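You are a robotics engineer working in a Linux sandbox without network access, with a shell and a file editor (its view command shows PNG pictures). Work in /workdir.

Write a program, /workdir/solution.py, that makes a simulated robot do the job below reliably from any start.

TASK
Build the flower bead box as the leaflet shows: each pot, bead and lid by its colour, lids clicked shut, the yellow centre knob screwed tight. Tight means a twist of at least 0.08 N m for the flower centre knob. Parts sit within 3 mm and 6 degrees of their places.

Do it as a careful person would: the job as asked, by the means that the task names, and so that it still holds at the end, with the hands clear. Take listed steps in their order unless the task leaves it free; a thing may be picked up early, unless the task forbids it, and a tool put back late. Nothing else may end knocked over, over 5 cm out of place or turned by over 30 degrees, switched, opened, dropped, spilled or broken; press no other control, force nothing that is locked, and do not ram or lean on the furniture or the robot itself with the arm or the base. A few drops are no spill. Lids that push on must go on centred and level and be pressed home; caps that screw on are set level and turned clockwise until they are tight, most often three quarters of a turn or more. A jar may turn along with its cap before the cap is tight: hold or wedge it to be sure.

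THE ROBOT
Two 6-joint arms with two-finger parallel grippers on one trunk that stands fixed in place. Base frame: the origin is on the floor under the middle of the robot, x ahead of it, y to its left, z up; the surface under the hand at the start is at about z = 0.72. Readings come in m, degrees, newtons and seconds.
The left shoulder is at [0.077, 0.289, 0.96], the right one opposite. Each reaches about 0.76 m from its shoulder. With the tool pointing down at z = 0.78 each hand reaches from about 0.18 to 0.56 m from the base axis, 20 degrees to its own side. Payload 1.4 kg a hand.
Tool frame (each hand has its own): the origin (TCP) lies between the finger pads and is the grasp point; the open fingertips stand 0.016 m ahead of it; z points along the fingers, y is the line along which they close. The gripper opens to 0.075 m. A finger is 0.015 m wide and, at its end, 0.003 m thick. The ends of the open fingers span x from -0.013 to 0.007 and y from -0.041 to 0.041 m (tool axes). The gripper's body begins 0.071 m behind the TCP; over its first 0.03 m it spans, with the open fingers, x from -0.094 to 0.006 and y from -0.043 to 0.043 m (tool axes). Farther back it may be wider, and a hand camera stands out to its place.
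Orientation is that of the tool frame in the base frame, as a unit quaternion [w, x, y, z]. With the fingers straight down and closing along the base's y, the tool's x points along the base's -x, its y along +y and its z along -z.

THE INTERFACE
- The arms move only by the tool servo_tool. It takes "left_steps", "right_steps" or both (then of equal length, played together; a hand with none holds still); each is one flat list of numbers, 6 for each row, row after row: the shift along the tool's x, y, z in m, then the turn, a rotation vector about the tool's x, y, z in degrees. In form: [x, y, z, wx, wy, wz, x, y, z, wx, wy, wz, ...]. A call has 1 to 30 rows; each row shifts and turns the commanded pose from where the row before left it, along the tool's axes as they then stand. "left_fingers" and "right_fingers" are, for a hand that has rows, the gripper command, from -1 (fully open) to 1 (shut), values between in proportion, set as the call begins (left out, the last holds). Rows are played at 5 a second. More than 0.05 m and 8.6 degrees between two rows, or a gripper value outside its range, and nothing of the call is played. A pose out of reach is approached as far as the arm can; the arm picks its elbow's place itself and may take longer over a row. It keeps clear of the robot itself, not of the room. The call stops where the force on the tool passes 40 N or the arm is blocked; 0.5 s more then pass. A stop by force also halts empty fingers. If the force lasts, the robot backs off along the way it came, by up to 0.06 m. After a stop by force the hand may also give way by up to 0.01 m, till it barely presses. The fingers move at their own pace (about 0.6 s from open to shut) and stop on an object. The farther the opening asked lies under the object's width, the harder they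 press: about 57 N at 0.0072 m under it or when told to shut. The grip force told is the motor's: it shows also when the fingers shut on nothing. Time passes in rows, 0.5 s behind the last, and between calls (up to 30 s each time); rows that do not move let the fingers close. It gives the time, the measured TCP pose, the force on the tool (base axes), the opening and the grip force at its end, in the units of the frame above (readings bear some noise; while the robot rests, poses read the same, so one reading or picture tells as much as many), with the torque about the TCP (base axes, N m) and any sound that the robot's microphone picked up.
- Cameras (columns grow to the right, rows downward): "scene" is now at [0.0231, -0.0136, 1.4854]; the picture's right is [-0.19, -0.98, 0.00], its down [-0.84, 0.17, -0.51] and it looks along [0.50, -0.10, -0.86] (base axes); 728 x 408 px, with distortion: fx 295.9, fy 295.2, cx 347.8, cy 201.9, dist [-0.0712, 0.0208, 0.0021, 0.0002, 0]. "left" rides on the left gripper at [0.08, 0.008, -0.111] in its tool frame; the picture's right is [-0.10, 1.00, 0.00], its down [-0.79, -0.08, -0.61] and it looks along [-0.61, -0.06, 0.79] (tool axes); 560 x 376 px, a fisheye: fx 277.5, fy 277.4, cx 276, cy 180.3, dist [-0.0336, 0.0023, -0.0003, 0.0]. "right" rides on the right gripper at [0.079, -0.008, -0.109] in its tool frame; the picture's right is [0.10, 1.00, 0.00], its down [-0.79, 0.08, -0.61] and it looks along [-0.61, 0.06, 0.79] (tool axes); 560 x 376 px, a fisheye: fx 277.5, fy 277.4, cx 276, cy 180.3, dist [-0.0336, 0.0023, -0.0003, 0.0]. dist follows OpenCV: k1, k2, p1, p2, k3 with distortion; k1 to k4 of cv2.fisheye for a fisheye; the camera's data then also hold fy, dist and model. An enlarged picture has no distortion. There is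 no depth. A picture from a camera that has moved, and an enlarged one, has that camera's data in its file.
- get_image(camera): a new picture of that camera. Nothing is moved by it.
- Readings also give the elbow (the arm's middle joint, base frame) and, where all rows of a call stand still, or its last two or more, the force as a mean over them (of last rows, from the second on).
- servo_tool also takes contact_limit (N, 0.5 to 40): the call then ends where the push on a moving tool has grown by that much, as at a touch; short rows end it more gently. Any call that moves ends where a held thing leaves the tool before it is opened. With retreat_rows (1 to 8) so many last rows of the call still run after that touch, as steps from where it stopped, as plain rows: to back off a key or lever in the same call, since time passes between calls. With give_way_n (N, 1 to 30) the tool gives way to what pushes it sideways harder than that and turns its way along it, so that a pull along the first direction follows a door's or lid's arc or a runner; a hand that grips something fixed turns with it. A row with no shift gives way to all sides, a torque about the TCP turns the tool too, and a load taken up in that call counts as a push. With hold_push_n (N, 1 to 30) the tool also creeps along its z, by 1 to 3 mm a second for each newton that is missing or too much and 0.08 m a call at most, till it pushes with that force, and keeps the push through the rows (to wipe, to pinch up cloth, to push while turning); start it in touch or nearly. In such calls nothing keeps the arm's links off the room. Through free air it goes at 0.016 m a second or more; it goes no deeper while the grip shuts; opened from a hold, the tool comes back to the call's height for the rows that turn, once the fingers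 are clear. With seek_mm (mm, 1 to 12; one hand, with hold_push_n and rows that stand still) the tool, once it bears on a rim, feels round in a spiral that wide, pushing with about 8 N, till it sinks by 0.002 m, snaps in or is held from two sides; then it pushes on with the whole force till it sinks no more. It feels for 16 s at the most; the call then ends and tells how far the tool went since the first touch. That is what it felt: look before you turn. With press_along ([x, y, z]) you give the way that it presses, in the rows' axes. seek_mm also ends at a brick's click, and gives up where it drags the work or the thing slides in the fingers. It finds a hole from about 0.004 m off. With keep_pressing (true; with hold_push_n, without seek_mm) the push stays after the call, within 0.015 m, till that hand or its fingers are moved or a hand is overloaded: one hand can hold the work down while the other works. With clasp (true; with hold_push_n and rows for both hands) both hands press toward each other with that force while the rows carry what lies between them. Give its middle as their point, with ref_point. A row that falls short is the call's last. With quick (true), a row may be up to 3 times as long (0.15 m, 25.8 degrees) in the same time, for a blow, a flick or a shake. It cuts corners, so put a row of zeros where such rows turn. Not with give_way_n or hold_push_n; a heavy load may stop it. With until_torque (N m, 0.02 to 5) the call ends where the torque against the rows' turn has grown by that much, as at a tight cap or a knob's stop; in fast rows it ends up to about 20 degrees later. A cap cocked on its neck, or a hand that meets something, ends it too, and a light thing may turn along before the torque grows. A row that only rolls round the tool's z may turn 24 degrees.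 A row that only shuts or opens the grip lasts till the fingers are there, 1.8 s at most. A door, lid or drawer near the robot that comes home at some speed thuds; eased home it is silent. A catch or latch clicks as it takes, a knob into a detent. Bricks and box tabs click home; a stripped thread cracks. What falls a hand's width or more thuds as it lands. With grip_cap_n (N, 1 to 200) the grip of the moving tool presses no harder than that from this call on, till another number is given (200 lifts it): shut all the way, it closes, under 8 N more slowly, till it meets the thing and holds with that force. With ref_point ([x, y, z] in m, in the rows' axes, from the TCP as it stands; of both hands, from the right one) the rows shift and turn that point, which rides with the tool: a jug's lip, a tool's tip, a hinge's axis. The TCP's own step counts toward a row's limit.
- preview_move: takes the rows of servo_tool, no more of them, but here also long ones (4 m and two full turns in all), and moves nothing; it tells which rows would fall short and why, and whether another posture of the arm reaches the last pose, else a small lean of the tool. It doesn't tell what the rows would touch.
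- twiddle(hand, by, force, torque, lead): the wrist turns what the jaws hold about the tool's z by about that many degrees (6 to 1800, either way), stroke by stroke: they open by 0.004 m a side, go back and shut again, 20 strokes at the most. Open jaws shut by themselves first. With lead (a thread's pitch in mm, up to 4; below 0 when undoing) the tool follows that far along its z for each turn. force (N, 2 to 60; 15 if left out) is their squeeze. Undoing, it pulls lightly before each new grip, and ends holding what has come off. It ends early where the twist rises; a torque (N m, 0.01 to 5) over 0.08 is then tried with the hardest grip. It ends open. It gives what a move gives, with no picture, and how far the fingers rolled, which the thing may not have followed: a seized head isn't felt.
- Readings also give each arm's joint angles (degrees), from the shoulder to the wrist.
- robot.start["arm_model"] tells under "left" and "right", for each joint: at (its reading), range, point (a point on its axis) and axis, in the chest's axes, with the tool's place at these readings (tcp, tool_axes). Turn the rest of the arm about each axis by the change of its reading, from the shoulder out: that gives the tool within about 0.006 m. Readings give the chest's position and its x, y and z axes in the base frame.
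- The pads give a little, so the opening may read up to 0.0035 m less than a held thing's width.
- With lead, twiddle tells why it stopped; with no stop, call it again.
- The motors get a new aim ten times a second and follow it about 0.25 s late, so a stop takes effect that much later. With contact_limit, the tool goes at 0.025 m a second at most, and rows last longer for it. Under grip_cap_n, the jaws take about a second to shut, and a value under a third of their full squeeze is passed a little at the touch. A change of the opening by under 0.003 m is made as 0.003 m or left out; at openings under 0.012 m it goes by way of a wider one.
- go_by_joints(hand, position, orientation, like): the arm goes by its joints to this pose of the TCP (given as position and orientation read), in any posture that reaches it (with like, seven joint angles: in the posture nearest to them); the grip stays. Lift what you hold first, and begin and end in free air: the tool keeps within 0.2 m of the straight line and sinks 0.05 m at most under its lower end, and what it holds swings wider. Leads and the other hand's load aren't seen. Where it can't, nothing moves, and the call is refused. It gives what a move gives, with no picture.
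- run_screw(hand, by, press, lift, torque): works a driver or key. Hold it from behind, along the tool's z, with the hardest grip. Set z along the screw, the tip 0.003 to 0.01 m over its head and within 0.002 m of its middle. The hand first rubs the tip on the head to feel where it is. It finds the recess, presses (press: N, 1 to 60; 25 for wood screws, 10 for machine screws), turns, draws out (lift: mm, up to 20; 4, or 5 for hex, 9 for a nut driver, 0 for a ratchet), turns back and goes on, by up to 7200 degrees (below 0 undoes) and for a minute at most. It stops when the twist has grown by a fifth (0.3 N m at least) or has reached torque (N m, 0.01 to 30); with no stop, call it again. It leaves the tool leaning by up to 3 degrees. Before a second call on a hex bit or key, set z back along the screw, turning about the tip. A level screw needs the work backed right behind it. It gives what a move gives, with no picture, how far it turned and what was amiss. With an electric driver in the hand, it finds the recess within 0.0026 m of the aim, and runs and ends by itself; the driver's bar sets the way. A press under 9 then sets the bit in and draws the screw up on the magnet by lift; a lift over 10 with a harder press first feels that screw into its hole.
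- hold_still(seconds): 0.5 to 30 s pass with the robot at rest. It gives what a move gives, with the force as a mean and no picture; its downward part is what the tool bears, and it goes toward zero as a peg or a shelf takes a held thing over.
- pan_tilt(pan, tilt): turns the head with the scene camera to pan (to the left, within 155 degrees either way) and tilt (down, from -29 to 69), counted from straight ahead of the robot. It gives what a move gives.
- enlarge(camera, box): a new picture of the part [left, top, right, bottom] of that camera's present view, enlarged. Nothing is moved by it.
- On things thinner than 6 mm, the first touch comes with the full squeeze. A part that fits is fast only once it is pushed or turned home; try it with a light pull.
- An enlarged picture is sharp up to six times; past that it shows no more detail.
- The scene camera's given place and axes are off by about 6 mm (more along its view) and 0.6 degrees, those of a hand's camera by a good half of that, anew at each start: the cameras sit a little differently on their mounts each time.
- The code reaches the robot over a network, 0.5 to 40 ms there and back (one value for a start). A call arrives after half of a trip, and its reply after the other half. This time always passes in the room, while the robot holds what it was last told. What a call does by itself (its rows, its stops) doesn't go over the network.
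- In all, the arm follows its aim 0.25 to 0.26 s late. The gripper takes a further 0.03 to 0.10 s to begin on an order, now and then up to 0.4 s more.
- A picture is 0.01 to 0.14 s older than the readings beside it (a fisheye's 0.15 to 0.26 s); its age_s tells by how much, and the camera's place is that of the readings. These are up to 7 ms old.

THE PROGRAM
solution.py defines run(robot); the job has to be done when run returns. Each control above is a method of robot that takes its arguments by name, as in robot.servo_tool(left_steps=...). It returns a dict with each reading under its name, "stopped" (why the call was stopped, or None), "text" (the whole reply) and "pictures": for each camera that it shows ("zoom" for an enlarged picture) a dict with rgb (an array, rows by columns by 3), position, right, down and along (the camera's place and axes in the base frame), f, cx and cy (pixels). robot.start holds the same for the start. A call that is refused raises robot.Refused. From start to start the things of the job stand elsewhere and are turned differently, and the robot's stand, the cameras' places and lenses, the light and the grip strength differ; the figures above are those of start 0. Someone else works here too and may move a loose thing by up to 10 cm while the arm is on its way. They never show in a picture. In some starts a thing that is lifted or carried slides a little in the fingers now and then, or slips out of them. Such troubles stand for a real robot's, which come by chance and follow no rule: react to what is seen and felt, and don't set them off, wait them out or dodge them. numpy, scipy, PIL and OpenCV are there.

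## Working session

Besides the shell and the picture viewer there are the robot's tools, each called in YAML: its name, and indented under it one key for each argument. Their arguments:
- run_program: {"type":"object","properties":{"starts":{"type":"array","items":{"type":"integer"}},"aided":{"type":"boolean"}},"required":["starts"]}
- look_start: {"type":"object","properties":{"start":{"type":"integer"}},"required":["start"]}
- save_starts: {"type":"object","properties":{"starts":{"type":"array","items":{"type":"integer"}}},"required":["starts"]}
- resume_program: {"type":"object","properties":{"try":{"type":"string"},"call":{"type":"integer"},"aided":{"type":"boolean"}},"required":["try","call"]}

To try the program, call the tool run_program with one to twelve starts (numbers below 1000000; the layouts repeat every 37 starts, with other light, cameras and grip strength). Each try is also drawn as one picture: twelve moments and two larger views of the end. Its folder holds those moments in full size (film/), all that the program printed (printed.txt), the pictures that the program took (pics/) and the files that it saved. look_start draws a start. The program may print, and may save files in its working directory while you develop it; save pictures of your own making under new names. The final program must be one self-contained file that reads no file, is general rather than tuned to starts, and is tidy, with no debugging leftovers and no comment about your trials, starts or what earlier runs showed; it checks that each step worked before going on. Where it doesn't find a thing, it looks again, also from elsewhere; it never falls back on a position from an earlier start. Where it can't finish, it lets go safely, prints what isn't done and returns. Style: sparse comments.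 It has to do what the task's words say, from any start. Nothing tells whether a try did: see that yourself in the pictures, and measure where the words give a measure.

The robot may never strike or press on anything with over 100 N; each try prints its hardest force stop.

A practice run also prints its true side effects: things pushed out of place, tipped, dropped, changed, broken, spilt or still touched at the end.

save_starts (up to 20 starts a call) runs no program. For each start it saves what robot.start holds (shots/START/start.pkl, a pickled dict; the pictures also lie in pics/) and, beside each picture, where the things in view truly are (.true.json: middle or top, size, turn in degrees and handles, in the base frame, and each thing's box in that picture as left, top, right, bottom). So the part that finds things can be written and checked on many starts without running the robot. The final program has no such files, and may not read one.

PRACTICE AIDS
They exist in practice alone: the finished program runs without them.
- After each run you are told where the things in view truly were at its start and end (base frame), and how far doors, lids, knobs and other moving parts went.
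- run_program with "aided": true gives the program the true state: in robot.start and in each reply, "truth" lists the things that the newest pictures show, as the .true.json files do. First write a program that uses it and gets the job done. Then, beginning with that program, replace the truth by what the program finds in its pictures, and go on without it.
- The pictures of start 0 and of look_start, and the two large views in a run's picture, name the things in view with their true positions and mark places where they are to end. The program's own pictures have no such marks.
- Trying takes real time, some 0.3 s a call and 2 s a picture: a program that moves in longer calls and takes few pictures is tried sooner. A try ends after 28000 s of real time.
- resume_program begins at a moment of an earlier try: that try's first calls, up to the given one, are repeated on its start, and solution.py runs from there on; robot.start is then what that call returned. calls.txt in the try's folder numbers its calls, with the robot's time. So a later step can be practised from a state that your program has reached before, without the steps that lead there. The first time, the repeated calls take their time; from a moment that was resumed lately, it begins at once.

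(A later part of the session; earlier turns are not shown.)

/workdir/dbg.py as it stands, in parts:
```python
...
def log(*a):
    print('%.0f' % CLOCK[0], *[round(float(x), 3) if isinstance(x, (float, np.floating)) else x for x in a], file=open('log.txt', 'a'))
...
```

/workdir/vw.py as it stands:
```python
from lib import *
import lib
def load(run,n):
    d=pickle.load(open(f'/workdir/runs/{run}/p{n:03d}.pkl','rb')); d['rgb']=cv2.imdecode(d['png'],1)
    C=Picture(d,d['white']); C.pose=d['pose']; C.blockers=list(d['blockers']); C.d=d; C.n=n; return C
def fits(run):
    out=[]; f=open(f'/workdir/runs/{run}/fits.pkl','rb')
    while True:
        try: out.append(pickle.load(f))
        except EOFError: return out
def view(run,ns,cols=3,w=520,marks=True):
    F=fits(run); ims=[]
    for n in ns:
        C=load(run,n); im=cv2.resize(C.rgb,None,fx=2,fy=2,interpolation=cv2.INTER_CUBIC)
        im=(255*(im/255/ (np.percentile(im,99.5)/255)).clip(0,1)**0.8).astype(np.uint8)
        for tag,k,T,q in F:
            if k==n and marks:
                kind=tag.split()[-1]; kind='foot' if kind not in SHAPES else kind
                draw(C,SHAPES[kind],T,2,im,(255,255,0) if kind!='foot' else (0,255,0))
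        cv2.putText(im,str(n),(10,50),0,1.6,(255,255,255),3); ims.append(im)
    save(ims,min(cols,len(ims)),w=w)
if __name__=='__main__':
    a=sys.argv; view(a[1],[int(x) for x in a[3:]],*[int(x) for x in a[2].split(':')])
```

View /workdir/m1.png

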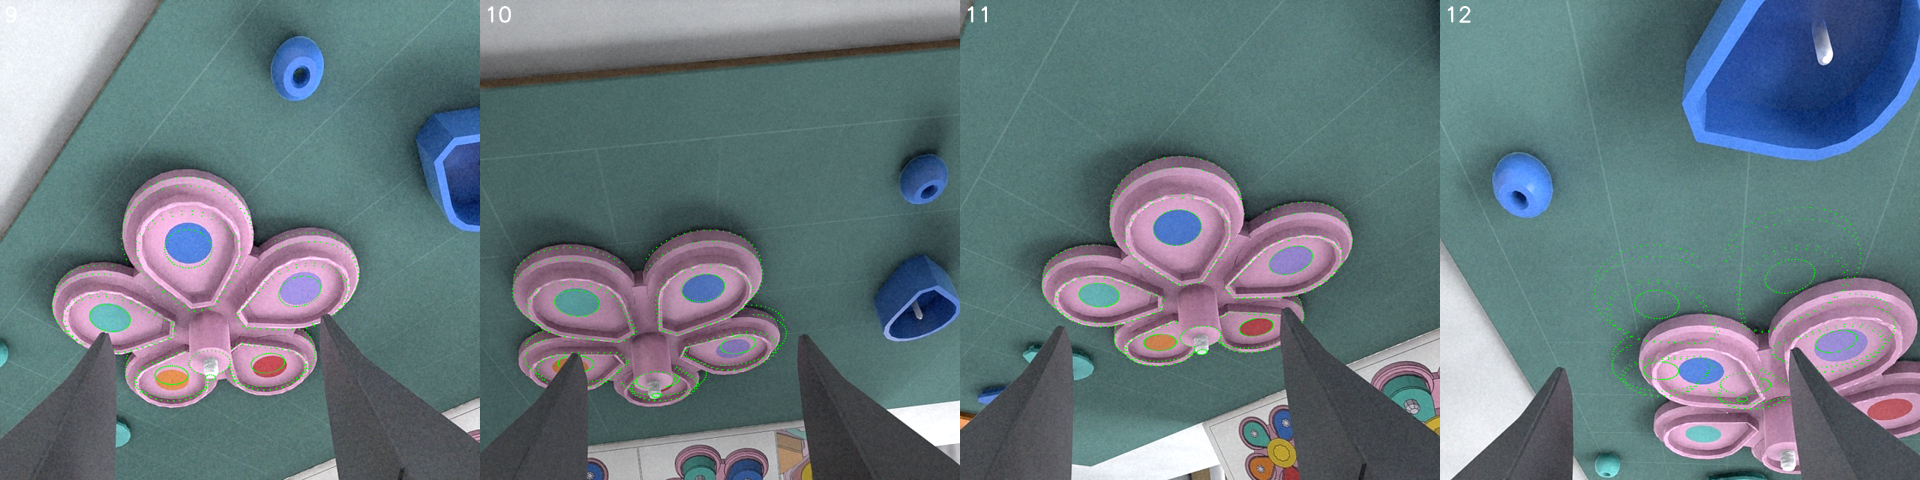

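View /workdir/m.png

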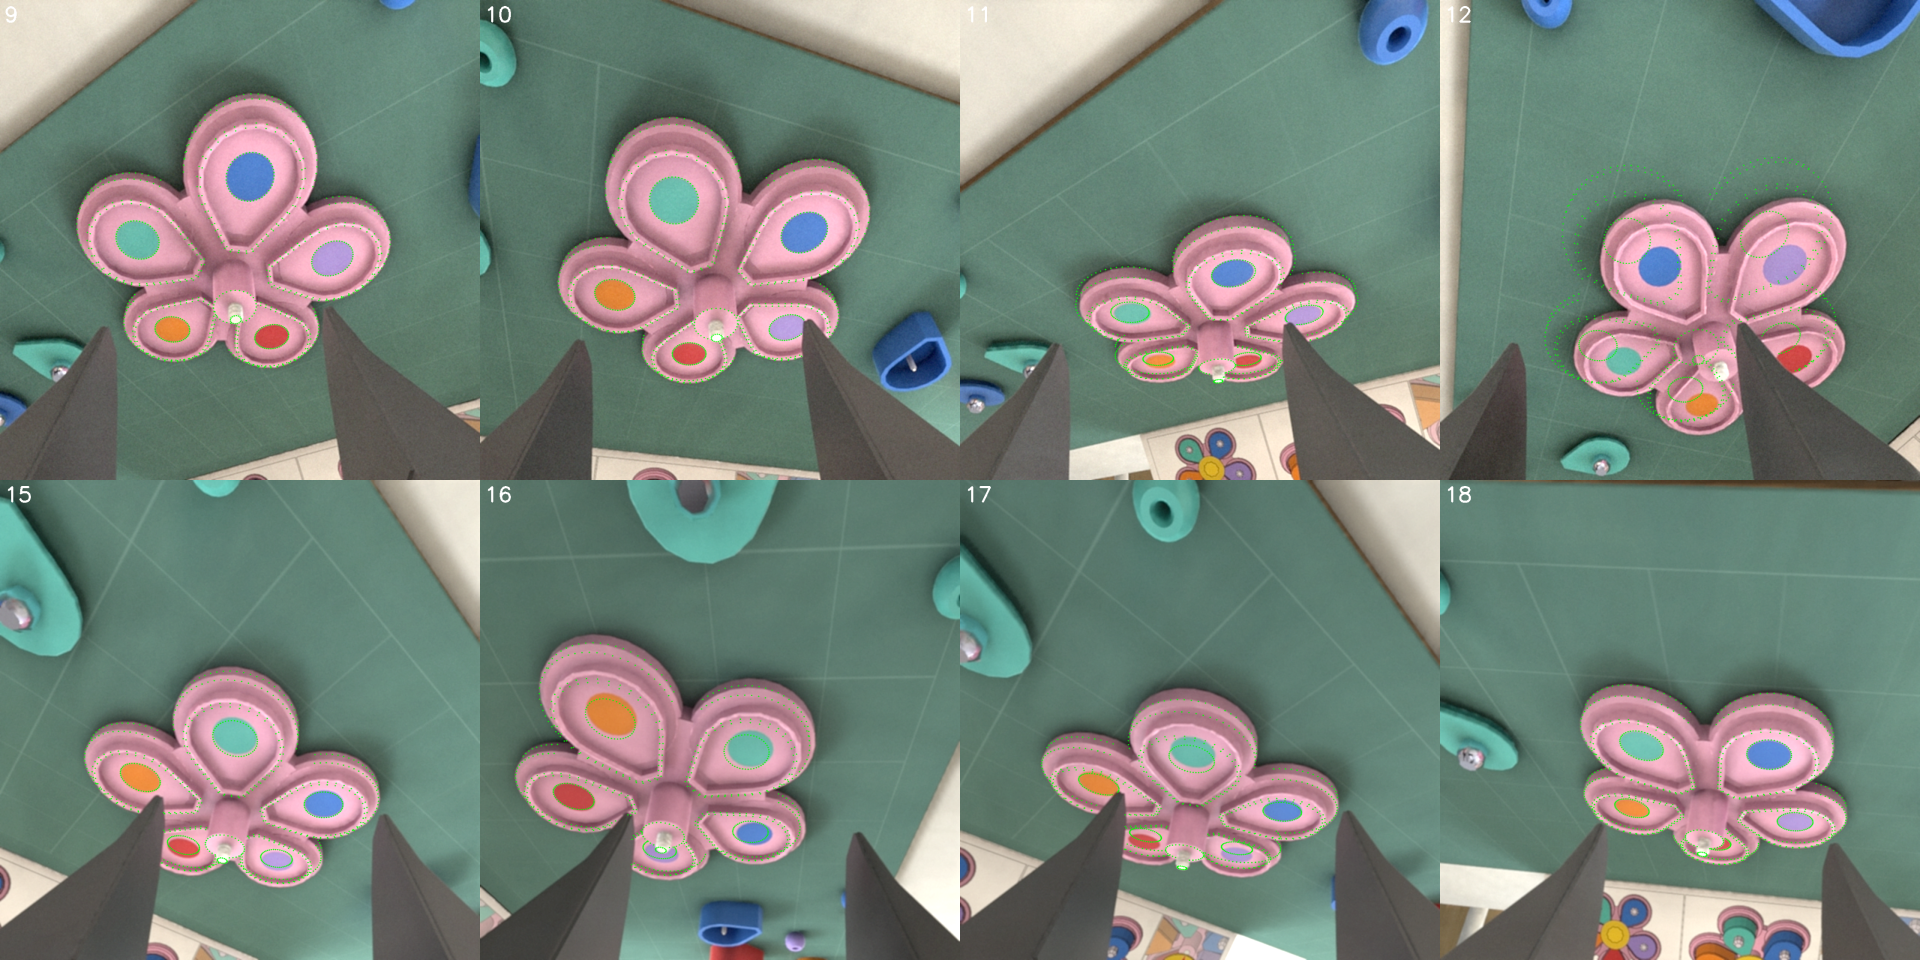

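```bash
cd /workdir && awk '$1>=305 && $1<=546' runs/021_start0/log.txt | grep -v -E "settle|nudge|drift|see .* (pot|lid|knob) p.* tilt 0\.[0-2]$" | cut -c1-190
```

```text
306   see foot p53 q 0.65 [298.   -0.3 720.5] yaw 0.6 tilt 0.6
306   see fitted blue pot p53 q 0.902 [250.4  34.1 732.1] yaw 144.6 tilt 0.6
306 FITTED blue pot 0.902 [-0.2  -0.54 -0.09] [-0.2  0.1 -0. ]
306 CHECKPOINT thebluepot call 179
306 STEP the purple bead real 487 cpu 43
306 route purple bead 2.913 left grip 15.0 0.0 [0.3162 0.0557 0.743 ] -107.256 True
319   see purple bead p54 q 0.615 [390.5 104.  728.2] yaw -79.5 tilt 90.4
319 TROUBLE the purple bead is not where it was
328   see foot p56 q 0.892 [299.5  -0.9 724.9] yaw 0.9 tilt 0.3
328 route purple bead 2.912 left grip 0.0 0.0 [0.3171 0.0553 0.747 ] -121.941 True
334   see purple bead p61 q 0.731 [389.  104.5 731.7] yaw -97.7 tilt 88.0
334 route purple bead 9.178 left grip 0.0 35.0 [0.4    0.405  0.7301] 120.0 True
339   see purple bead p62 q 0.918 [391.4 101.6 725.6] yaw 152.8 tilt 90.3
339 route purple bead 9.196 left grip 0.0 35.0 [0.4    0.405  0.7301] 120.0 True
344   see purple bead p63 q 0.958 [392.1 102.9 727.8] yaw 167.6 tilt 90.9
348   see purple bead p64 q 0.917 [391.1 102.7 727.6] yaw 168.4 tilt 91.1
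349    REPLY stops so far: 1, the hardest at 40 N | stopped in row 3 (left hand): the force on the tool passed its limit at 40 N (the readings are from after the stop); the commanded pose is
349 TROUBLE stopped in row 3 (left hand): the force on the tool passed its limit at 40 N (the readings are from after the stop); the commanded pose is now the measured one
354    REPLY stops so far: 1, the hardest at 40 N
359    REPLY stops so far: 1, the hardest at 40 N
359   see foot p66 q 0.887 [299.5  -1.  724.8] yaw 0.9 tilt 0.3
359 route purple bead 2.912 left grip 15.0 0.0 [0.3172 0.0553 0.7469] -31.946 True
365    REPLY stops so far: 1, the hardest at 40 N
365   see purple bead p71 q 0.615 [390.6 103.7 728.1] yaw -79.6 tilt 89.7
365 TROUBLE the purple bead is not where it was
368    REPLY stops so far: 1, the hardest at 40 N
373    REPLY stops so far: 1, the hardest at 40 N
373   see foot p73 q 0.881 [299.5  -1.  724.9] yaw 0.9 tilt 0.3
373 route purple bead 2.912 left grip 0.0 0.0 [0.3171 0.0553 0.747 ] -136.951 True
379    REPLY stops so far: 1, the hardest at 40 N
379   see purple bead p78 q 0.769 [389.6 104.8 731.6] yaw -98.1 tilt 88.4
379 route purple bead 9.181 left grip 0.0 35.0 [0.4    0.405  0.7301] 120.0 True
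384    REPLY stops so far: 1, the hardest at 40 N
384   see purple bead p79 q 0.76 [391.3 102.2 726.3] yaw 17.2 tilt 87.1
384 route purple bead 8.673 left grip 0.0 35.0 [0.4    0.405  0.7301] 120.0 True
389    REPLY stops so far: 1, the hardest at 40 N
389   see purple bead p80 q 0.948 [391.7 103.  727.9] yaw 133.4 tilt 91.0
391    REPLY stops so far: 1, the hardest at 40 N
393    REPLY stops so far: 1, the hardest at 40 N
393   see purple bead p81 q 0.917 [391.6 104.2 727.8] yaw 138.1 tilt 91.3
394    REPLY stops so far: 1, the hardest at 40 N
396    REPLY stops so far: 1, the hardest at 40 N
397    REPLY stops so far: 1, the hardest at 40 N
399    REPLY stops so far: 1, the hardest at 40 N
401    REPLY stops so far: 1, the hardest at 40 N
401   see held purple bead p82 q 0.854 [390.3 105.  745.2] yaw 133.1 tilt 91.4
401   in hand moved [0.3456 0.084  0.3146] [ 0.5 -0.4 -0. ] gap 17.0
408    REPLY stops so far: 1, the hardest at 40 N
409    REPLY stops so far: 1, the hardest at 40 N
409   see held purple bead p83 q 0.857 [398.4 403.9 759.9] yaw -61.6 tilt 154.2
409   in hand moved [ 0.6713  0.7162 -0.0783] [0.2 0.2 0. ] gap 17.0
412    REPLY stops so far: 1, the hardest at 40 N
413    REPLY stops so far: 1, the hardest at 40 N
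414    REPLY stops so far: 1, the hardest at 40 N
415    REPLY stops so far: 1, the hardest at 40 N
416    REPLY stops so far: 1, the hardest at 40 N
417    REPLY stops so far: 1, the hardest at 40 N
417   down -2.38
418    REPLY stops so far: 1, the hardest at 40 N
421    REPLY stops so far: 1, the hardest at 40 N
421 route purple bead 1.947 left grip 150.0 0.0 [0.3171 0.0553 0.747 ] 73.048 True
425    REPLY stops so far: 1, the hardest at 40 N
425   see purple bead p84 q 0.896 [396.9 412.9 727.4] yaw 0.0 tilt 1.8
427    REPLY stops so far: 1, the hardest at 40 N
429    REPLY stops so far: 1, the hardest at 40 N
429   see purple bead p85 q 0.844 [396.8 413.9 726.8] yaw 0.1 tilt 1.4
430    REPLY stops so far: 1, the hardest at 40 N
431    REPLY stops so far: 1, the hardest at 40 N
434    REPLY stops so far: 1, the hardest at 40 N
436    REPLY stops so far: 1, the hardest at 40 N
436   see held purple bead p86 q 0.798 [395.3 412.3 743.5] yaw 0.1 tilt 2.1
436   in hand moved [-0.3906 -0.2378 -1.421 ] [ 0.9 -0.4  0.1] gap 18.0
442    REPLY stops so far: 1, the hardest at 40 N
448    REPLY stops so far: 1, the hardest at 40 N
448   see held purple bead p87 q 0.92 [316.7  57.4 789.2] yaw 135.1 tilt 0.6
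448   in hand moved [ 0.7367 -0.4962  1.5189] [-1.2  0.   0.1] gap 18.0
448   see foot p87 q 0.8 [298.8  -0.9 719.1] yaw -0.1 tilt 0.1
448   see fitted purple pot p87 q 0.937 [318.3  55.3 730.9] yaw 71.7 tilt 1.3
450    REPLY stops so far: 1, the hardest at 40 N
451    REPLY stops so far: 1, the hardest at 40 N
452    REPLY stops so far: 1, the hardest at 40 N
453    REPLY stops so far: 1, the hardest at 40 N
454    REPLY stops so far: 1, the hardest at 40 N
456    REPLY stops so far: 1, the hardest at 40 N
457    REPLY stops so far: 1, the hardest at 40 N
458    REPLY stops so far: 1, the hardest at 40 N
459    REPLY stops so far: 1, the hardest at 40 N
459   see held purple bead p88 q 0.839 [318.5  55.9 762.3] yaw 132.6 tilt 0.3
459   in hand moved [-0.2485 -0.2932  0.2905] [ 0.1  0.4 -0. ] gap 18.0
459   see foot p88 q 0.685 [299.7   0.4 719.2] yaw 0.8 tilt 1.0
459   see fitted purple pot p88 q 0.897 [318.   56.8 730.8] yaw 71.8 tilt 0.9
459   miss [-0.4622  0.7405  1.4447] [ 0.3 -1.   0.1]
460    REPLY stops so far: 1, the hardest at 40 N
460   see held purple bead p89 q 0.851 [317.9  56.8 762.9] yaw 132.7 tilt 1.2
460   in hand moved [ 0.2973 -0.0082 -0.2266] [-0.1 -0.  -0. ] gap 18.0
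460   see foot p89 q 0.687 [298.9   0.  719.1] yaw 0.6 tilt 0.9
460   see fitted purple pot p89 q 0.889 [317.   56.1 730.5] yaw 72.2 tilt 0.4
460   miss [-0.9878 -0.8014  0.6483] [-0.5 -0.2  0.4]
462    REPLY stops so far: 1, the hardest at 40 N
463    REPLY stops so far: 1, the hardest at 40 N
464    REPLY stops so far: 1, the hardest at 40 N
465    REPLY stops so far: 1, the hardest at 40 N
465   see held purple bead p90 q 0.862 [317.1  55.6 763.3] yaw 133.0 tilt 0.8
465   in hand moved [ 0.0191  0.1733 -0.3362] [-0.2 -0.1 -0. ] gap 18.0
465   see foot p90 q 0.728 [299.7   0.6 719.1] yaw 0.6 tilt 0.5
465   see fitted purple pot p90 q 0.899 [318.7  57.1 731.5] yaw 71.9 tilt 1.5
465   miss [ 1.5682  1.3254 -0.1098] [-0.5 -0.2 -0.2]
467    REPLY stops so far: 1, the hardest at 40 N
468    REPLY stops so far: 1, the hardest at 40 N
469    REPLY stops so far: 1, the hardest at 40 N
470    REPLY stops so far: 1, the hardest at 40 N
470   see held purple bead p91 q 0.849 [318.9  56.6 763.5] yaw 132.8 tilt 0.6
470   in hand moved [-0.271  -0.1403  0.3655] [ 0.3 -0.1 -0. ] gap 18.0
470   see foot p91 q 0.666 [299.2   0.2 719.2] yaw 0.7 tilt 1.3
470   see fitted purple pot p91 q 0.911 [318.5  56.4 731.9] yaw 72.0 tilt 1.5
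470   miss [-0.3432 -0.2093  0.4053] [ 0.5 -1.7  0.1]
471    REPLY stops so far: 1, the hardest at 40 N
472    REPLY stops so far: 1, the hardest at 40 N
474    REPLY stops so far: 1, the hardest at 40 N
475    REPLY stops so far: 1, the hardest at 40 N
476    REPLY stops so far: 1, the hardest at 40 N
477    REPLY stops so far: 1, the hardest at 40 N
478    REPLY stops so far: 1, the hardest at 40 N
478   see held purple bead p92 q 0.874 [318.5  56.5 754.5] yaw 133.0 tilt 2.0
478   in hand moved [ 0.059  -0.0849  0.0415] [-0.3  0.   0. ] gap 18.0
478   see foot p92 q 0.679 [298.7   0.  719.1] yaw 0.7 tilt 1.0
478   sunk [ 0.5874 -0.4452 12.4744] by arm [ 0.0821  0.2727 12.066 ]
482    REPLY stops so far: 1, the hardest at 40 N
482   see foot p93 q 0.714 [299.    0.7 719.9] yaw 0.6 tilt 1.3
482   see fitted purple bead p93 q 0.875 [318.8  57.5 744.9] yaw 71.9 tilt 1.7
482 FITTED purple bead 0.875 [ 0.8  -0.44  1.87] [2.4 1.8 0. ]
482 CHECKPOINT thepurplebead call 297
482 STEP the blue bead real 724 cpu 57
482 route blue bead 1.87 left grip 75.0 0.0 [0.251  0.035  0.7413] 174.599 True
490    REPLY stops so far: 1, the hardest at 40 N
492    REPLY stops so far: 1, the hardest at 40 N
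492   see blue bead p94 q 0.917 [336.  161.6 726.4] yaw -0.0 tilt 0.6
493    REPLY stops so far: 1, the hardest at 40 N
495    REPLY stops so far: 1, the hardest at 40 N
496    REPLY stops so far: 1, the hardest at 40 N
496   see blue bead p95 q 0.812 [335.9 161.2 725.6] yaw 0.0 tilt 0.9
498    REPLY stops so far: 1, the hardest at 40 N
500    REPLY stops so far: 1, the hardest at 40 N
502    REPLY stops so far: 1, the hardest at 40 N
502   see held blue bead p96 q 0.805 [336.4 162.1 745.6] yaw 0.0 tilt 1.7
502   in hand moved [-0.2511  1.1584 -1.1019] [ 0.8 -0.6  0. ] gap 17.7
508    REPLY stops so far: 1, the hardest at 40 N
512    REPLY stops so far: 1, the hardest at 40 N
512   see held blue bead p97 q 0.894 [250.4  34.1 785.2] yaw 175.7 tilt 2.6
512   in hand moved [ 0.7872 -0.3977  0.473 ] [-1.8  0.8 -0. ] gap 17.7
512   see foot p97 q 0.723 [298.9  -1.8 718.6] yaw 0.4 tilt 1.3
512   see fitted blue pot p97 q 0.954 [252.2  34.  731.1] yaw 144.1 tilt 1.0
514    REPLY stops so far: 1, the hardest at 40 N
516    REPLY stops so far: 1, the hardest at 40 N
517    REPLY stops so far: 1, the hardest at 40 N
518    REPLY stops so far: 1, the hardest at 40 N
519    REPLY stops so far: 1, the hardest at 40 N
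519   see held blue bead p98 q 0.907 [250.7  33.7 762.1] yaw 174.4 tilt 0.6
519   in hand moved [-0.0028 -0.6694  0.9508] [ 0.5 -0.4  0. ] gap 17.7
519   see foot p98 q 0.71 [299.8  -0.6 719.5] yaw 0.4 tilt 0.1
519   see fitted blue pot p98 q 0.957 [252.4  34.2 730.7] yaw 144.5 tilt 0.3
519   miss [1.6471 0.5661 1.2341] [0.  0.6 0.2]
520    REPLY stops so far: 1, the hardest at 40 N
522    REPLY stops so far: 1, the hardest at 40 N
523    REPLY stops so far: 1, the hardest at 40 N
523   see held blue bead p99 q 0.872 [252.7  34.1 762.8] yaw 174.7 tilt 0.9
523   in hand moved [ 0.199   0.1391 -0.2958] [-0.4 -0.4 -0. ] gap 17.7
523   see foot p99 q 0.712 [299.6  -0.4 719.5] yaw 0.4 tilt 0.2
523   miss [-0.3978  0.2379  0.5875] [ 0.7 -0.7 -0.2]
524    REPLY stops so far: 1, the hardest at 40 N
525    REPLY stops so far: 1, the hardest at 40 N
526    REPLY stops so far: 1, the hardest at 40 N
527    REPLY stops so far: 1, the hardest at 40 N
528    REPLY stops so far: 1, the hardest at 40 N
530    REPLY stops so far: 1, the hardest at 40 N
530   see held blue bead p100 q 0.872 [252.   33.2 752.3] yaw 174.7 tilt 1.4
530   in hand moved [ 0.215   0.8017 -1.9185] [-1.6  0.6 -0. ] gap 17.7
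530   see foot p100 q 0.696 [299.5  -0.7 719.5] yaw 0.4 tilt 0.1
530   sunk [-0.3778  0.6815 10.533 ] by arm [ 0.0142 -0.2889 12.3012]
533    REPLY stops so far: 1, the hardest at 40 N
533   see foot p101 q 0.726 [299.6  -0.1 719.8] yaw 0.3 tilt 0.2
533   see fitted blue bead p101 q 0.875 [253.2  35.6 745.3] yaw 144.5 tilt 1.4
533 FITTED blue bead 0.875 [-0.21 -1.42  3.21] [ 1.2 -0.7  0. ]
537    REPLY stops so far: 1, the hardest at 40 N
537   see foot p102 q 0.693 [299.1   2.3 719.8] yaw 0.6 tilt 0.5
537   see fitted blue bead p102 q 1.0 [252.1  37.1 747.4] yaw 144.7 tilt 0.7
537 FITTED blue bead 1.0 [-0.1  -0.31  5.09] [ 0.3 -0.1 -0. ]
541    REPLY stops so far: 1, the hardest at 40 N
541   see foot p103 q 0.73 [298.7   1.  719. ] yaw 0.4 tilt 0.0
541   see fitted blue bead p103 q 0.979 [250.8  35.3 746.2] yaw 144.6 tilt 0.7
541 FITTED blue bead 0.979 [0.22 0.54 5.04] [ 0.4 -0.5  0. ]
541 TROUBLE the blue bead does not sit in its place
546    REPLY stops so far: 1, the hardest at 40 N
546   see foot p105 q 0.887 [299.8  -0.9 723.1] yaw 1.2 tilt 0.6
546 TROUBLE no way to bring the blue bead
546   see foot p111 q 0.888 [299.8  -0.9 722.8] yaw 1.3 tilt 0.6
546 TROUBLE no way to bring the blue bead
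546   see foot p117 q 0.891 [299.7  -1.  723.3] yaw 1.2 tilt 0.6
546 TROUBLE no way to bring the blue bead
546   see foot p123 q 0.898 [299.8  -1.  723.2] yaw 1.2 tilt 0.6
546 TROUBLE no way to bring the blue bead
546 END real 839 cpu 70
```

```bash
cd /workdir && sed -i 's/if not l.startswith((.left., .right., .time_s., .chest., .head., .truth.))/if not l.startswith(("left", "right", "time_s", "chest", "head", "truth", "stops so"))/' dbg.py && grep -n "stops so" dbg.py | cut -c1-80; cat > lg.sh <<'EOF'
#!/bin/bash
# lg.sh RUN FROM TO [extra filter]
awk -v a=${2:-0} -v b=${3:-99999} '$1>=a && $1<=b' runs/$1*/log.txt | grep -v -E "${4:-settle|nudge|learn|in hand|see }|drift|stops so far: [0-9]+, the hardest at [0-9]+ N$|CHECKPOINT" | cut -c1-170
EOF
python3 - <<'EOF'
from vw import *
for n in (93,100,101,102,103):
    d=load('021_start0',n).d; print(n,[(t['centre'],t['tilt'],t['size']) for t in d['truth'] or [] if 'bead' in t['name'] and t['centre'][0]<0.33])
EOF
python3 vw.py 021_start0 4:480 54 61 63 64 93 101 102 103
```

```text
20:    extra = [l for l in arm.reply['text'].split('\n') if not l.startswith(("l
93 [([0.321, 0.061, 0.743], 0, [0.019, 0.019, 0.016])]
100 [([0.256, 0.038, 0.755], 1, [0.019, 0.019, 0.016]), ([0.321, 0.061, 0.743], 0, [0.019, 0.019, 0.016])]
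101 [([0.256, 0.038, 0.743], 0, [0.019, 0.019, 0.016]), ([0.321, 0.061, 0.743], 0, [0.019, 0.019, 0.016])]
102 [([0.256, 0.038, 0.743], 0, [0.019, 0.019, 0.016]), ([0.321, 0.061, 0.743], 0, [0.019, 0.019, 0.016])]
103 [([0.256, 0.038, 0.743], 0, [0.019, 0.019, 0.016]), ([0.321, 0.061, 0.743], 0, [0.019, 0.019, 0.016])]
```

View /workdir/m.png

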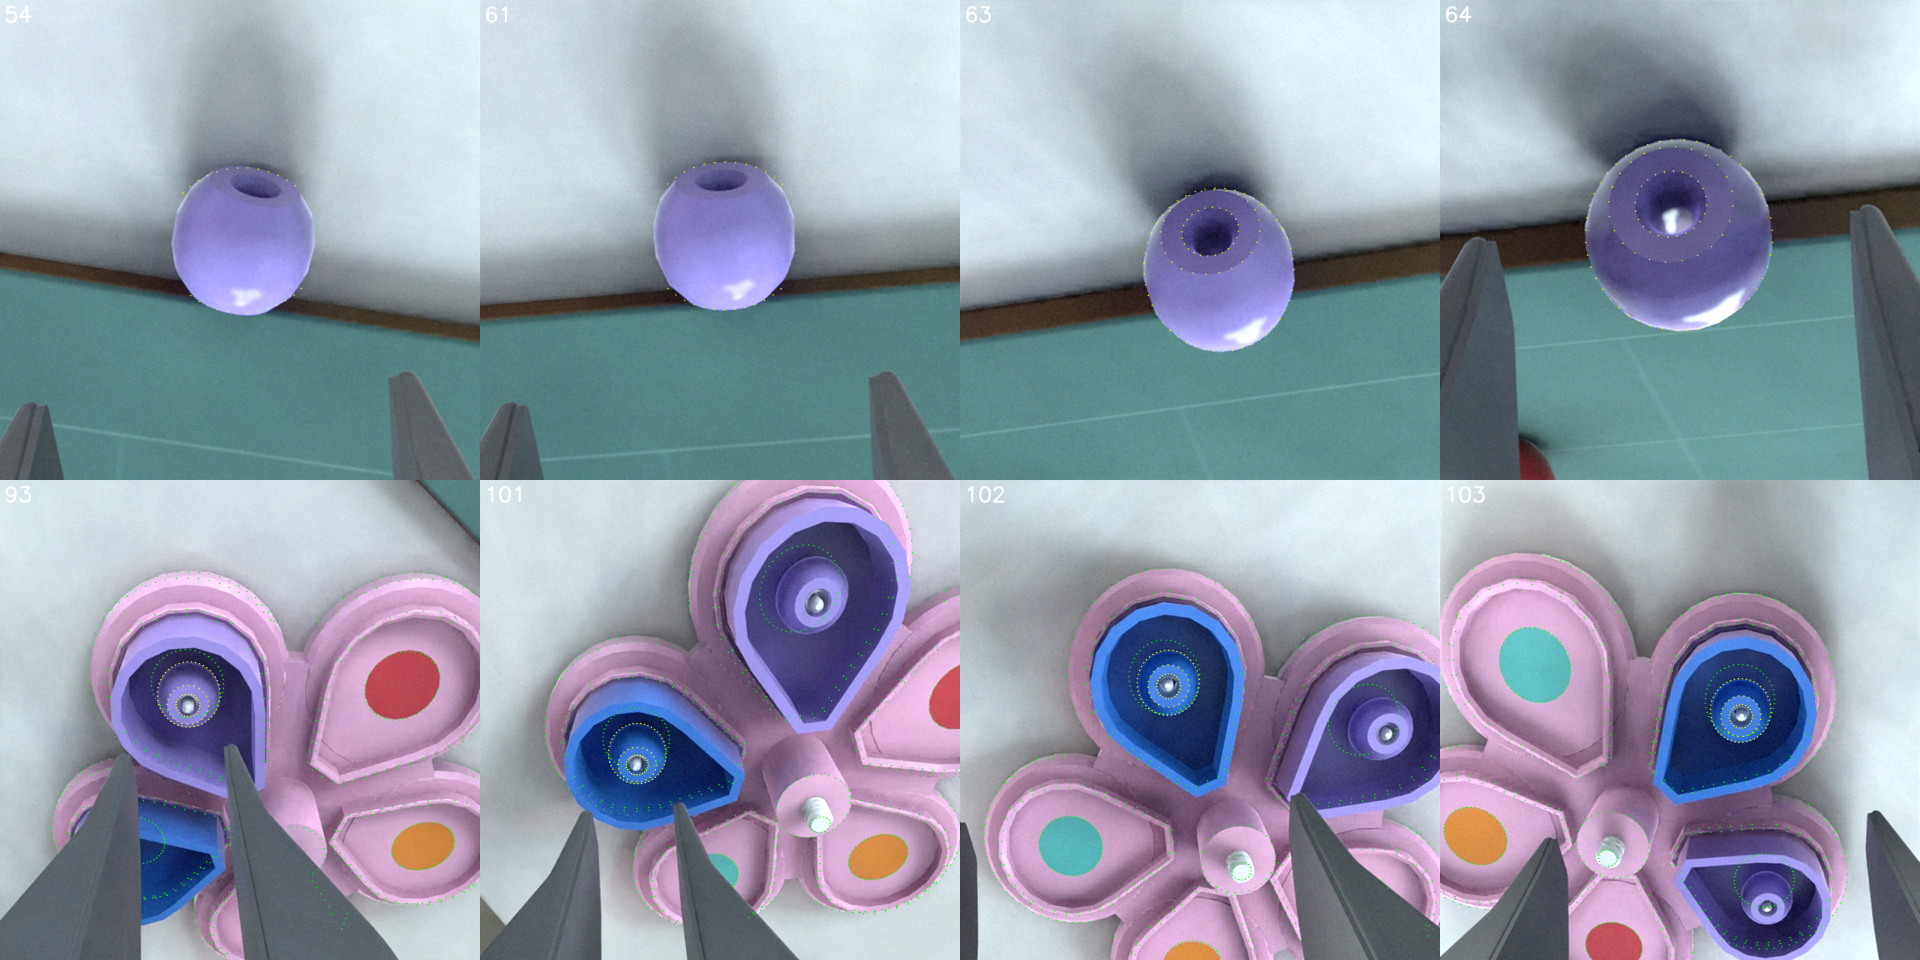

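```bash
cd /workdir && ./lg.sh 021_start0 343 350 XXX; grep -E "^ *(19[5-9]|20[0-9])\b" runs/021_start0/calls.txt | cut -c1-150 | head -20; python3 - <<'EOF'
import pickle,numpy as np
np.set_printoptions(precision=2,suppress=True,linewidth=200)
f=open('/workdir/runs/021_start0/tau.pkl','rb')
while True:
    try: t=pickle.load(f)
    except EOFError: break
    if 343<t[1]<352: print(t[0],round(t[1],1),t[2],t[4],t[5])
EOF
echo; ./lg.sh 021_start6 194 310 "nudge|learn|in hand|see " | head -90
```

```text
344   see purple bead p63 q 0.958 [392.1 102.9 727.8] yaw 167.6 tilt 90.9
346     settle [ 1.3 -0.1  0.  -0.3 -0.5  0.2]
348     settle [ 0.3  1.1 -1.7 -0.2 -0.3  0.2]
348   see purple bead p64 q 0.917 [391.1 102.7 727.6] yaw 168.4 tilt 91.1
348     settle [-0.6  0.9 -6.  -0.2 -0.3  0. ]
349    REPLY stops so far: 1, the hardest at 40 N | stopped in row 3 (left hand): the force on the tool passed its limit at 40 N (the readings are from after the stop); t
349 TROUBLE stopped in row 3 (left hand): the force on the tool passed its limit at 40 N (the readings are from after the stop); the commanded pose is now the measured on
195 339.2 s servo_tool
196 339.2 s enlarge
197 344.3 s servo_tool
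198 344.3 s enlarge
199 345.8 s servo_tool
200 348.0 s servo_tool
201 348.0 s enlarge
202 349.2 s servo_tool
203 349.9 s servo_tool
204 351.2 s servo_tool
205 351.9 s go_by_joints
206 354.2 s servo_tool
207 358.6 s servo_tool
208 358.6 s enlarge
209 358.6 s enlarge
left 344.3 [ 0.04 -0.17  0.38 -1.11  0.59  0.53] [ 0.7   0.7   0.4   0.03  0.15 -0.1 ] [ 33.76  25.67 126.49   0.79 104.62  23.69]
left 345.8 [-0.05  0.03  0.28 -0.84  0.13  0.15] [-0.3   0.8   0.9   0.02  0.04 -0.04] [ 33.77  29.17 127.13  -3.48 105.55  24.89]
left 348.0 [-0.13  0.05  0.43 -0.79  0.08  0.07] [ 0.8  -0.5   0.8   0.1   0.05 -0.05] [ 33.86  33.66 127.36  -8.41 105.6   24.97]

194 FITTED purple pot 0.949 [-0.32  0.33  0.1 ] [-0.1  0.   0.1]
194 STEP the teal pot real 341 cpu 40
194 route teal pot 3.689 left grip -10.5 0.0 [ 0.2801 -0.0403  0.7331] -144.191 True
205     settle [ 0.9  1.3 -4.6 -0.2 -0.2  0.4]
206     settle [-2.7  0.4 -4.3 -0.8  0.6  0.3]
207     settle [-0.6  0.7 -1.3 -1.  -0.   0.2]
209     settle [ 1.3  1.5 -2.4 -0.1 -0.2  0.1]
209     settle [ 1.1  1.6 -6.1 -0.1 -0.2  0.1]
210     settle [-0.4  1.4  0.7 -0.7 -0.   0.1]
211     settle [-0.2 -0.8  0.9 -1.3 -0.1  0. ]
230     settle [  3.1  -5.7 -42.   -1.5  -0.6  -0.4]
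232     settle [  7.8 -17.6 -50.8  -4.9  -2.    0.3]
233     settle [ 12.  -26.9 -61.8  -7.7  -3.5   0.3]
234     settle [ 14.1 -32.1 -76.5  -9.9  -4.5   0.4]
235     settle [ 15.8 -35.  -95.1 -11.8  -5.5   0.5]
236     settle [  17.9  -39.3 -113.6  -13.6   -6.4    0.4]
237     settle [  19.1  -42.1 -135.7  -15.1   -7.1    0.5]
238     settle [  19.5  -44.  -158.9  -16.    -7.6    0.5]
239     settle [  19.8  -44.5 -159.1  -16.2   -7.6    0.6]
239   miss [  20.1568  -43.9339 -157.2902] [-15.9  -7.4   0.5]
239     settle [  20.2  -43.9 -157.3  -15.9   -7.4    0.5]
241     settle [  21.4  -45.2 -155.4  -16.2   -7.6    0.4]
242     settle [  21.3  -45.9 -155.2  -16.    -7.5    0.5]
243     settle [  21.3  -45.6 -156.1  -15.9   -7.4    0.4]
244     settle [  21.9  -47.2 -154.8  -16.1   -7.5    0.4]
245     settle [  22.4  -48.3 -153.7  -16.1   -7.5    0.4]
246     settle [  24.2  -51.2 -150.6  -16.7   -7.8    0.5]
247     settle [  25.1  -53.1 -148.8  -16.9   -7.9    0.5]
249     settle [  25.4  -53.4 -148.5  -16.7   -7.9    0.5]
249   miss [  27.5441  -58.375  -144.7411] [-17.4  -8.1   0.6]
249     settle [  27.5  -58.4 -144.7  -17.4   -8.1    0.6]
250     settle [  28.1  -59.3 -142.7  -17.6   -8.1    0.6]
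251     settle [  28.4  -59.9 -141.2  -17.6   -8.2    0.6]
252     settle [  29.1  -60.3 -138.6  -17.7   -8.2    0.7]
253     settle [  29.2  -60.9 -137.   -17.7   -8.2    0.3]
255     settle [  29.6  -61.4 -134.3  -17.7   -8.2    0.3]
256     settle [  30.7  -63.5 -129.7  -18.1   -8.3    0.4]
257     settle [  31.1  -64.5 -122.5  -18.7   -8.6    0.4]
258     settle [  31.2  -67.  -116.8  -19.2   -8.6    0.3]
258   miss [  32.9518  -69.5744 -114.8002] [-19.6  -9.    0.5]
258     settle [  33.   -69.6 -114.8  -19.6   -9.     0.5]
259     settle [  32.8  -69.3 -112.1  -19.8   -9.     0.5]
261     settle [  33.   -69.5 -110.6  -19.8   -9.     0.5]
262     settle [  33.5  -69.8 -109.2  -19.8   -9.     0.6]
263     settle [  33.   -69.  -106.6  -19.6   -8.7    0.4]
264     settle [  33.4  -69.8 -103.8  -19.7   -8.8    0.3]
265     settle [  32.7  -69.6 -103.2  -19.7   -8.5    0.4]
266     settle [  33.1  -70.5 -100.4  -19.7   -8.5    0.4]
268     settle [  32.5  -69.  -100.3  -19.4   -8.4    0.4]
268   miss [  30.8717  -67.1099 -100.6358] [-19.1  -8.3   0.2]
268     settle [  30.9  -67.1 -100.6  -19.1   -8.3    0.2]
269     settle [ 31.2 -67.8 -97.5 -19.2  -8.3   0.2]
270     settle [ 32.  -69.1 -94.5 -19.3  -8.3   0.2]
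271     settle [ 32.  -68.9 -92.5 -19.3  -8.3   0.2]
272     settle [ 31.5 -67.  -91.4 -19.   -8.2   0.2]
274     settle [ 31.7 -68.6 -87.9 -19.3  -8.3   0.2]
275     settle [ 33.3 -71.2 -84.2 -19.6  -8.4   0.2]
276     settle [ 34.7 -74.6 -80.3 -20.   -8.6   0.2]
277     settle [ 35.1 -74.7 -78.2 -19.9  -8.5   0.3]
277   miss [ 37.4507 -79.8239 -74.846 ] [-20.5  -8.9   0.3]
277     settle [ 37.5 -79.8 -74.8 -20.5  -8.9   0.3]
278     settle [ 37.8 -79.9 -72.2 -20.3  -8.9   0.3]
280     settle [ 37.3 -79.2 -69.5 -20.   -8.7   0.3]
281     settle [ 36.4 -77.1 -69.3 -19.6  -8.5   0.3]
282     settle [ 36.  -75.7 -68.1 -19.2  -8.4   0.2]
283     settle [ 37.2 -77.5 -64.3 -19.6  -8.5   0.3]
284     settle [ 38.1 -78.6 -62.4 -19.7  -8.5   0.4]
285     settle [ 38.6 -79.4 -59.7 -19.8  -8.5   0.4]
286     settle [ 39.1 -80.  -55.6 -19.7  -8.6   0.4]
286   miss [ 37.7831 -77.6709 -58.5533] [-19.6  -8.4   0.5]
286 TROUBLE the teal pot does not line up
298     settle [  7.4  -3.4 -15.   -0.8  -1.3   0.5]
299     settle [  9.   -3.6 -10.9  -0.7  -1.8   0.2]
300     settle [10.6 -3.2 -8.7 -0.3 -2.3  0. ]
302     settle [10.7 -2.  -7.6 -0.3 -2.4  0.1]
303     settle [ 9.1 -1.1 -7.1  0.  -2.1 -0. ]
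304     settle [ 7.6 -1.  -6.9  0.3 -1.7  0.1]
304     settle [ 7.6 -1.  -9.9  0.3 -1.7  0.1]
305     settle [ 8.  -0.5 -8.3  0.5 -1.9 -0.1]
306     settle [ 5.6 -1.7 -8.   0.5 -1.3  0.3]
306   down 9.019
306 TROUBLE something lies where the teal pot was to go
```

```bash
cd /workdir && cat > tau.py <<'EOF'
import pickle,numpy as np,sys,glob
np.set_printoptions(precision=2,suppress=True,linewidth=200)
f=open(glob.glob('/workdir/runs/%s*/tau.pkl'%sys.argv[1])[0],'rb')
while True:
    try: t=pickle.load(f)
    except EOFError: break
    if float(sys.argv[2])<t[1]<float(sys.argv[3]): print(t[0],round(t[1],1),'aim-q',t[2],'F',t[4][:3].round(0),'q',t[5].round(1))
EOF
python3 tau.py 021_start6 209 240;  python3 tau.py 021_start6 284 308; ./lg.sh 021_start6 211 232 "XXX" | head -30;  python3 - <<'EOF'
import pickle
s=pickle.load(open('/workdir/shots/6/start.pkl','rb'))
print(s['arm_model']['left']['range'])
EOF
```

```text
left 210.2 aim-q [-0.18 -0.03 -0.1   0.23 -0.03 -0.04] F [ 1.  1. -0.] q [-10.2  59.1  68.4  48.5  90.3 104.5]
left 211.3 aim-q [ 0.04 -0.11 -0.    0.18 -0.16  0.08] F [ 2.  1. -0.] q [-10.3  59.1  68.4  48.5  90.9 104.6]
left 213.3 aim-q [-0.05 -0.11 -0.02  0.17 -0.16  0.05] F [ 4.  1. -0.] q [-10.2  59.1  68.4  48.5  90.9 104.6]
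left 215.4 aim-q [ 0.01 -1.1   0.32 -0.06  0.01  0.03] F [ 6.  1. -2.] q [-10.2  57.9  67.2  51.8  90.9 104.6]
left 222.1 aim-q [  38.84   -6.42   17.38  -12.72   -1.12 -100.17] F [ 8. -4. -2.] q [27.  46.2 78.1 53.3 90.2 11.4]
left 228.4 aim-q [ 0.01  2.13  1.92 -4.62 -0.06 -0.68] F [ 2. -2.  2.] q [ 65.8  37.7  93.5  45.2  89.1 -88.1]
left 229.1 aim-q [ 0.03  2.16  1.55 -4.23 -0.07 -0.46] F [ 1. -2.  1.] q [ 65.8  37.6  93.9  44.8  89.1 -88.3]
left 230.5 aim-q [-0.12  4.15  2.57 -8.32 -0.1  -0.48] F [ 0. -2.  1.] q [ 65.8  37.6  94.1  45.4  89.  -88.6]
left 231.7 aim-q [ 0.06  1.24  2.77 -8.1   0.02  0.64] F [-0.  0. -2.] q [ 65.7  37.5  92.3  51.   89.  -89.3]
left 232.8 aim-q [ 0.06  0.72  3.24 -8.03  0.13  0.15] F [ 1. -0. -4.] q [ 65.6  37.5  90.   56.5  88.9 -89.4]
left 233.9 aim-q [ 0.07  0.43  4.21 -8.16  0.07  0.17] F [ 0. -0. -3.] q [ 65.6  37.5  86.8  62.2  88.8 -89.5]
left 235.1 aim-q [-0.02  0.26  5.23 -8.65  0.09  0.09] F [-0.  1. -2.] q [ 65.6  37.5  82.7  68.3  88.7 -89.6]
left 236.2 aim-q [ 0.03  0.17  5.11 -8.36  0.1   0.06] F [-1.  2. -3.] q [ 65.6  37.4  79.   74.2  88.6 -89.6]
left 237.3 aim-q [ 0.03  0.    6.15 -8.8   0.02  0.11] F [-1.  4. -3.] q [ 65.5  37.4  74.3  80.5  88.6 -89.7]
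left 238.5 aim-q [ 0.05 -0.08  6.62 -8.5  -0.02  0.08] F [-2.  5. -3.] q [ 65.5  37.4  69.4  86.5  88.6 -89.8]
left 239.2 aim-q [-0.02 -0.22  1.86 -2.63 -0.02  0.03] F [-2.  4. -2.] q [ 65.5  37.4  69.4  86.6  88.6 -89.8]
left 284.1 aim-q [-0.11  0.13 -0.04 -2.11  0.    0.02] F [ 1.  1. -2.] q [ 66.2  38.9  88.2  68.6  89.1 -89. ]
left 285.3 aim-q [-0.08  0.03 -0.1  -1.9   0.01 -0.01] F [ 1.  3. -4.] q [ 66.2  39.   88.7  68.   89.1 -89. ]
left 286.4 aim-q [-0.06 -0.12 -0.22 -1.66  0.06  0.01] F [-0.  1. -2.] q [ 66.2  39.2  89.3  67.2  89.  -89. ]
left 293.4 aim-q [ -3.05   6.11   4.49 -12.59  -0.95   3.94] F [ 7.  1. -2.] q [ -6.9  30.2 100.8  46.7  91.  -24.2]
left 295.3 aim-q [ 0.1   1.6  -0.13 -2.88 -1.01  1.01] F [-3.  0. -2.] q [-10.1  34.7 105.4  37.   91.1 -21.3]
left 297.9 aim-q [ 0.16  1.88 -0.16 -2.83 -0.95  0.64] F [-4. -1. -1.] q [-10.   37.7 106.3  33.   91.  -20.8]
left 299.1 aim-q [ 0.11  0.86  0.11 -2.31 -0.95  0.13] F [-1.  0. -3.] q [-10.1  38.5 106.2  32.8  91.  -20.6]
left 300.3 aim-q [ 0.16  0.61  0.31 -2.83 -0.89  0.13] F [-2.  0. -3.] q [-10.3  39.1 105.9  33.1  90.7 -20.6]
left 301.5 aim-q [ 0.12  0.7  -0.01 -2.41 -0.61  0.24] F [-0.  1. -3.] q [-10.   39.3 105.9  33.   90.8 -20.5]
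left 302.6 aim-q [ 0.04  0.69  0.03 -2.17 -0.51 -0.04] F [ 0. -0. -3.] q [-10.1  39.3 105.9  32.7  90.4 -20.4]
left 303.7 aim-q [ 0.09  0.83  0.02 -2.25 -0.42  0.2 ] F [-0. -0. -4.] q [-10.2  39.3 105.8  32.5  90.1 -20.6]
left 304.9 aim-q [ 0.06  0.92  0.06 -2.42 -0.39 -0.02] F [ 0. -0. -3.] q [-10.2  39.6 105.8  32.4  89.9 -20.5]
left 306.0 aim-q [ 0.12  1.09 -0.03 -1.95 -0.45  0.46] F [ 2. -0. -4.] q [-10.4  39.6 105.8  31.8  89.8 -21. ]
211     nudge [ 0.   -0.12  0.    0.16  0.45  0.15] [-0.04 -0.02  0.   -0.02  0.61  0.07]
211     settle [-0.2 -0.8  0.9 -1.3 -0.1  0. ]
215   see held teal pot p44 q 0.984 [563.5 348.5 739.2] yaw 125.2 tilt 1.1
215   in hand moved [-1.3128 -0.7851  0.5455] [-0.9 -0.1 -0.3] gap 44.9
229   see held teal pot p45 q 0.952 [279.8 -37.9 782.2] yaw -143.8 tilt 0.7
229   in hand moved [-0.3867 -0.122  -0.0312] [-0.1  0.1 -0.1] gap 44.9
229   see foot p45 q 0.815 [328.9  -5.9 719. ] yaw -0.4 tilt 0.5
230     settle [  3.1  -5.7 -42.   -1.5  -0.6  -0.4]
232     nudge [ 0.    1.14  0.94 -2.5   0.04 -0.1 ] [-0.06 -0.11 -1.83  5.6   0.02 -0.74]
232     settle [  7.8 -17.6 -50.8  -4.9  -2.    0.3]
[[-148.0, 173.0], [-88.0, 118.0], [0.0, 0.0], [2.0, 175.0], [-88.0, 88.0], [2.0, 178.0], [-118.0, 118.0]]
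```

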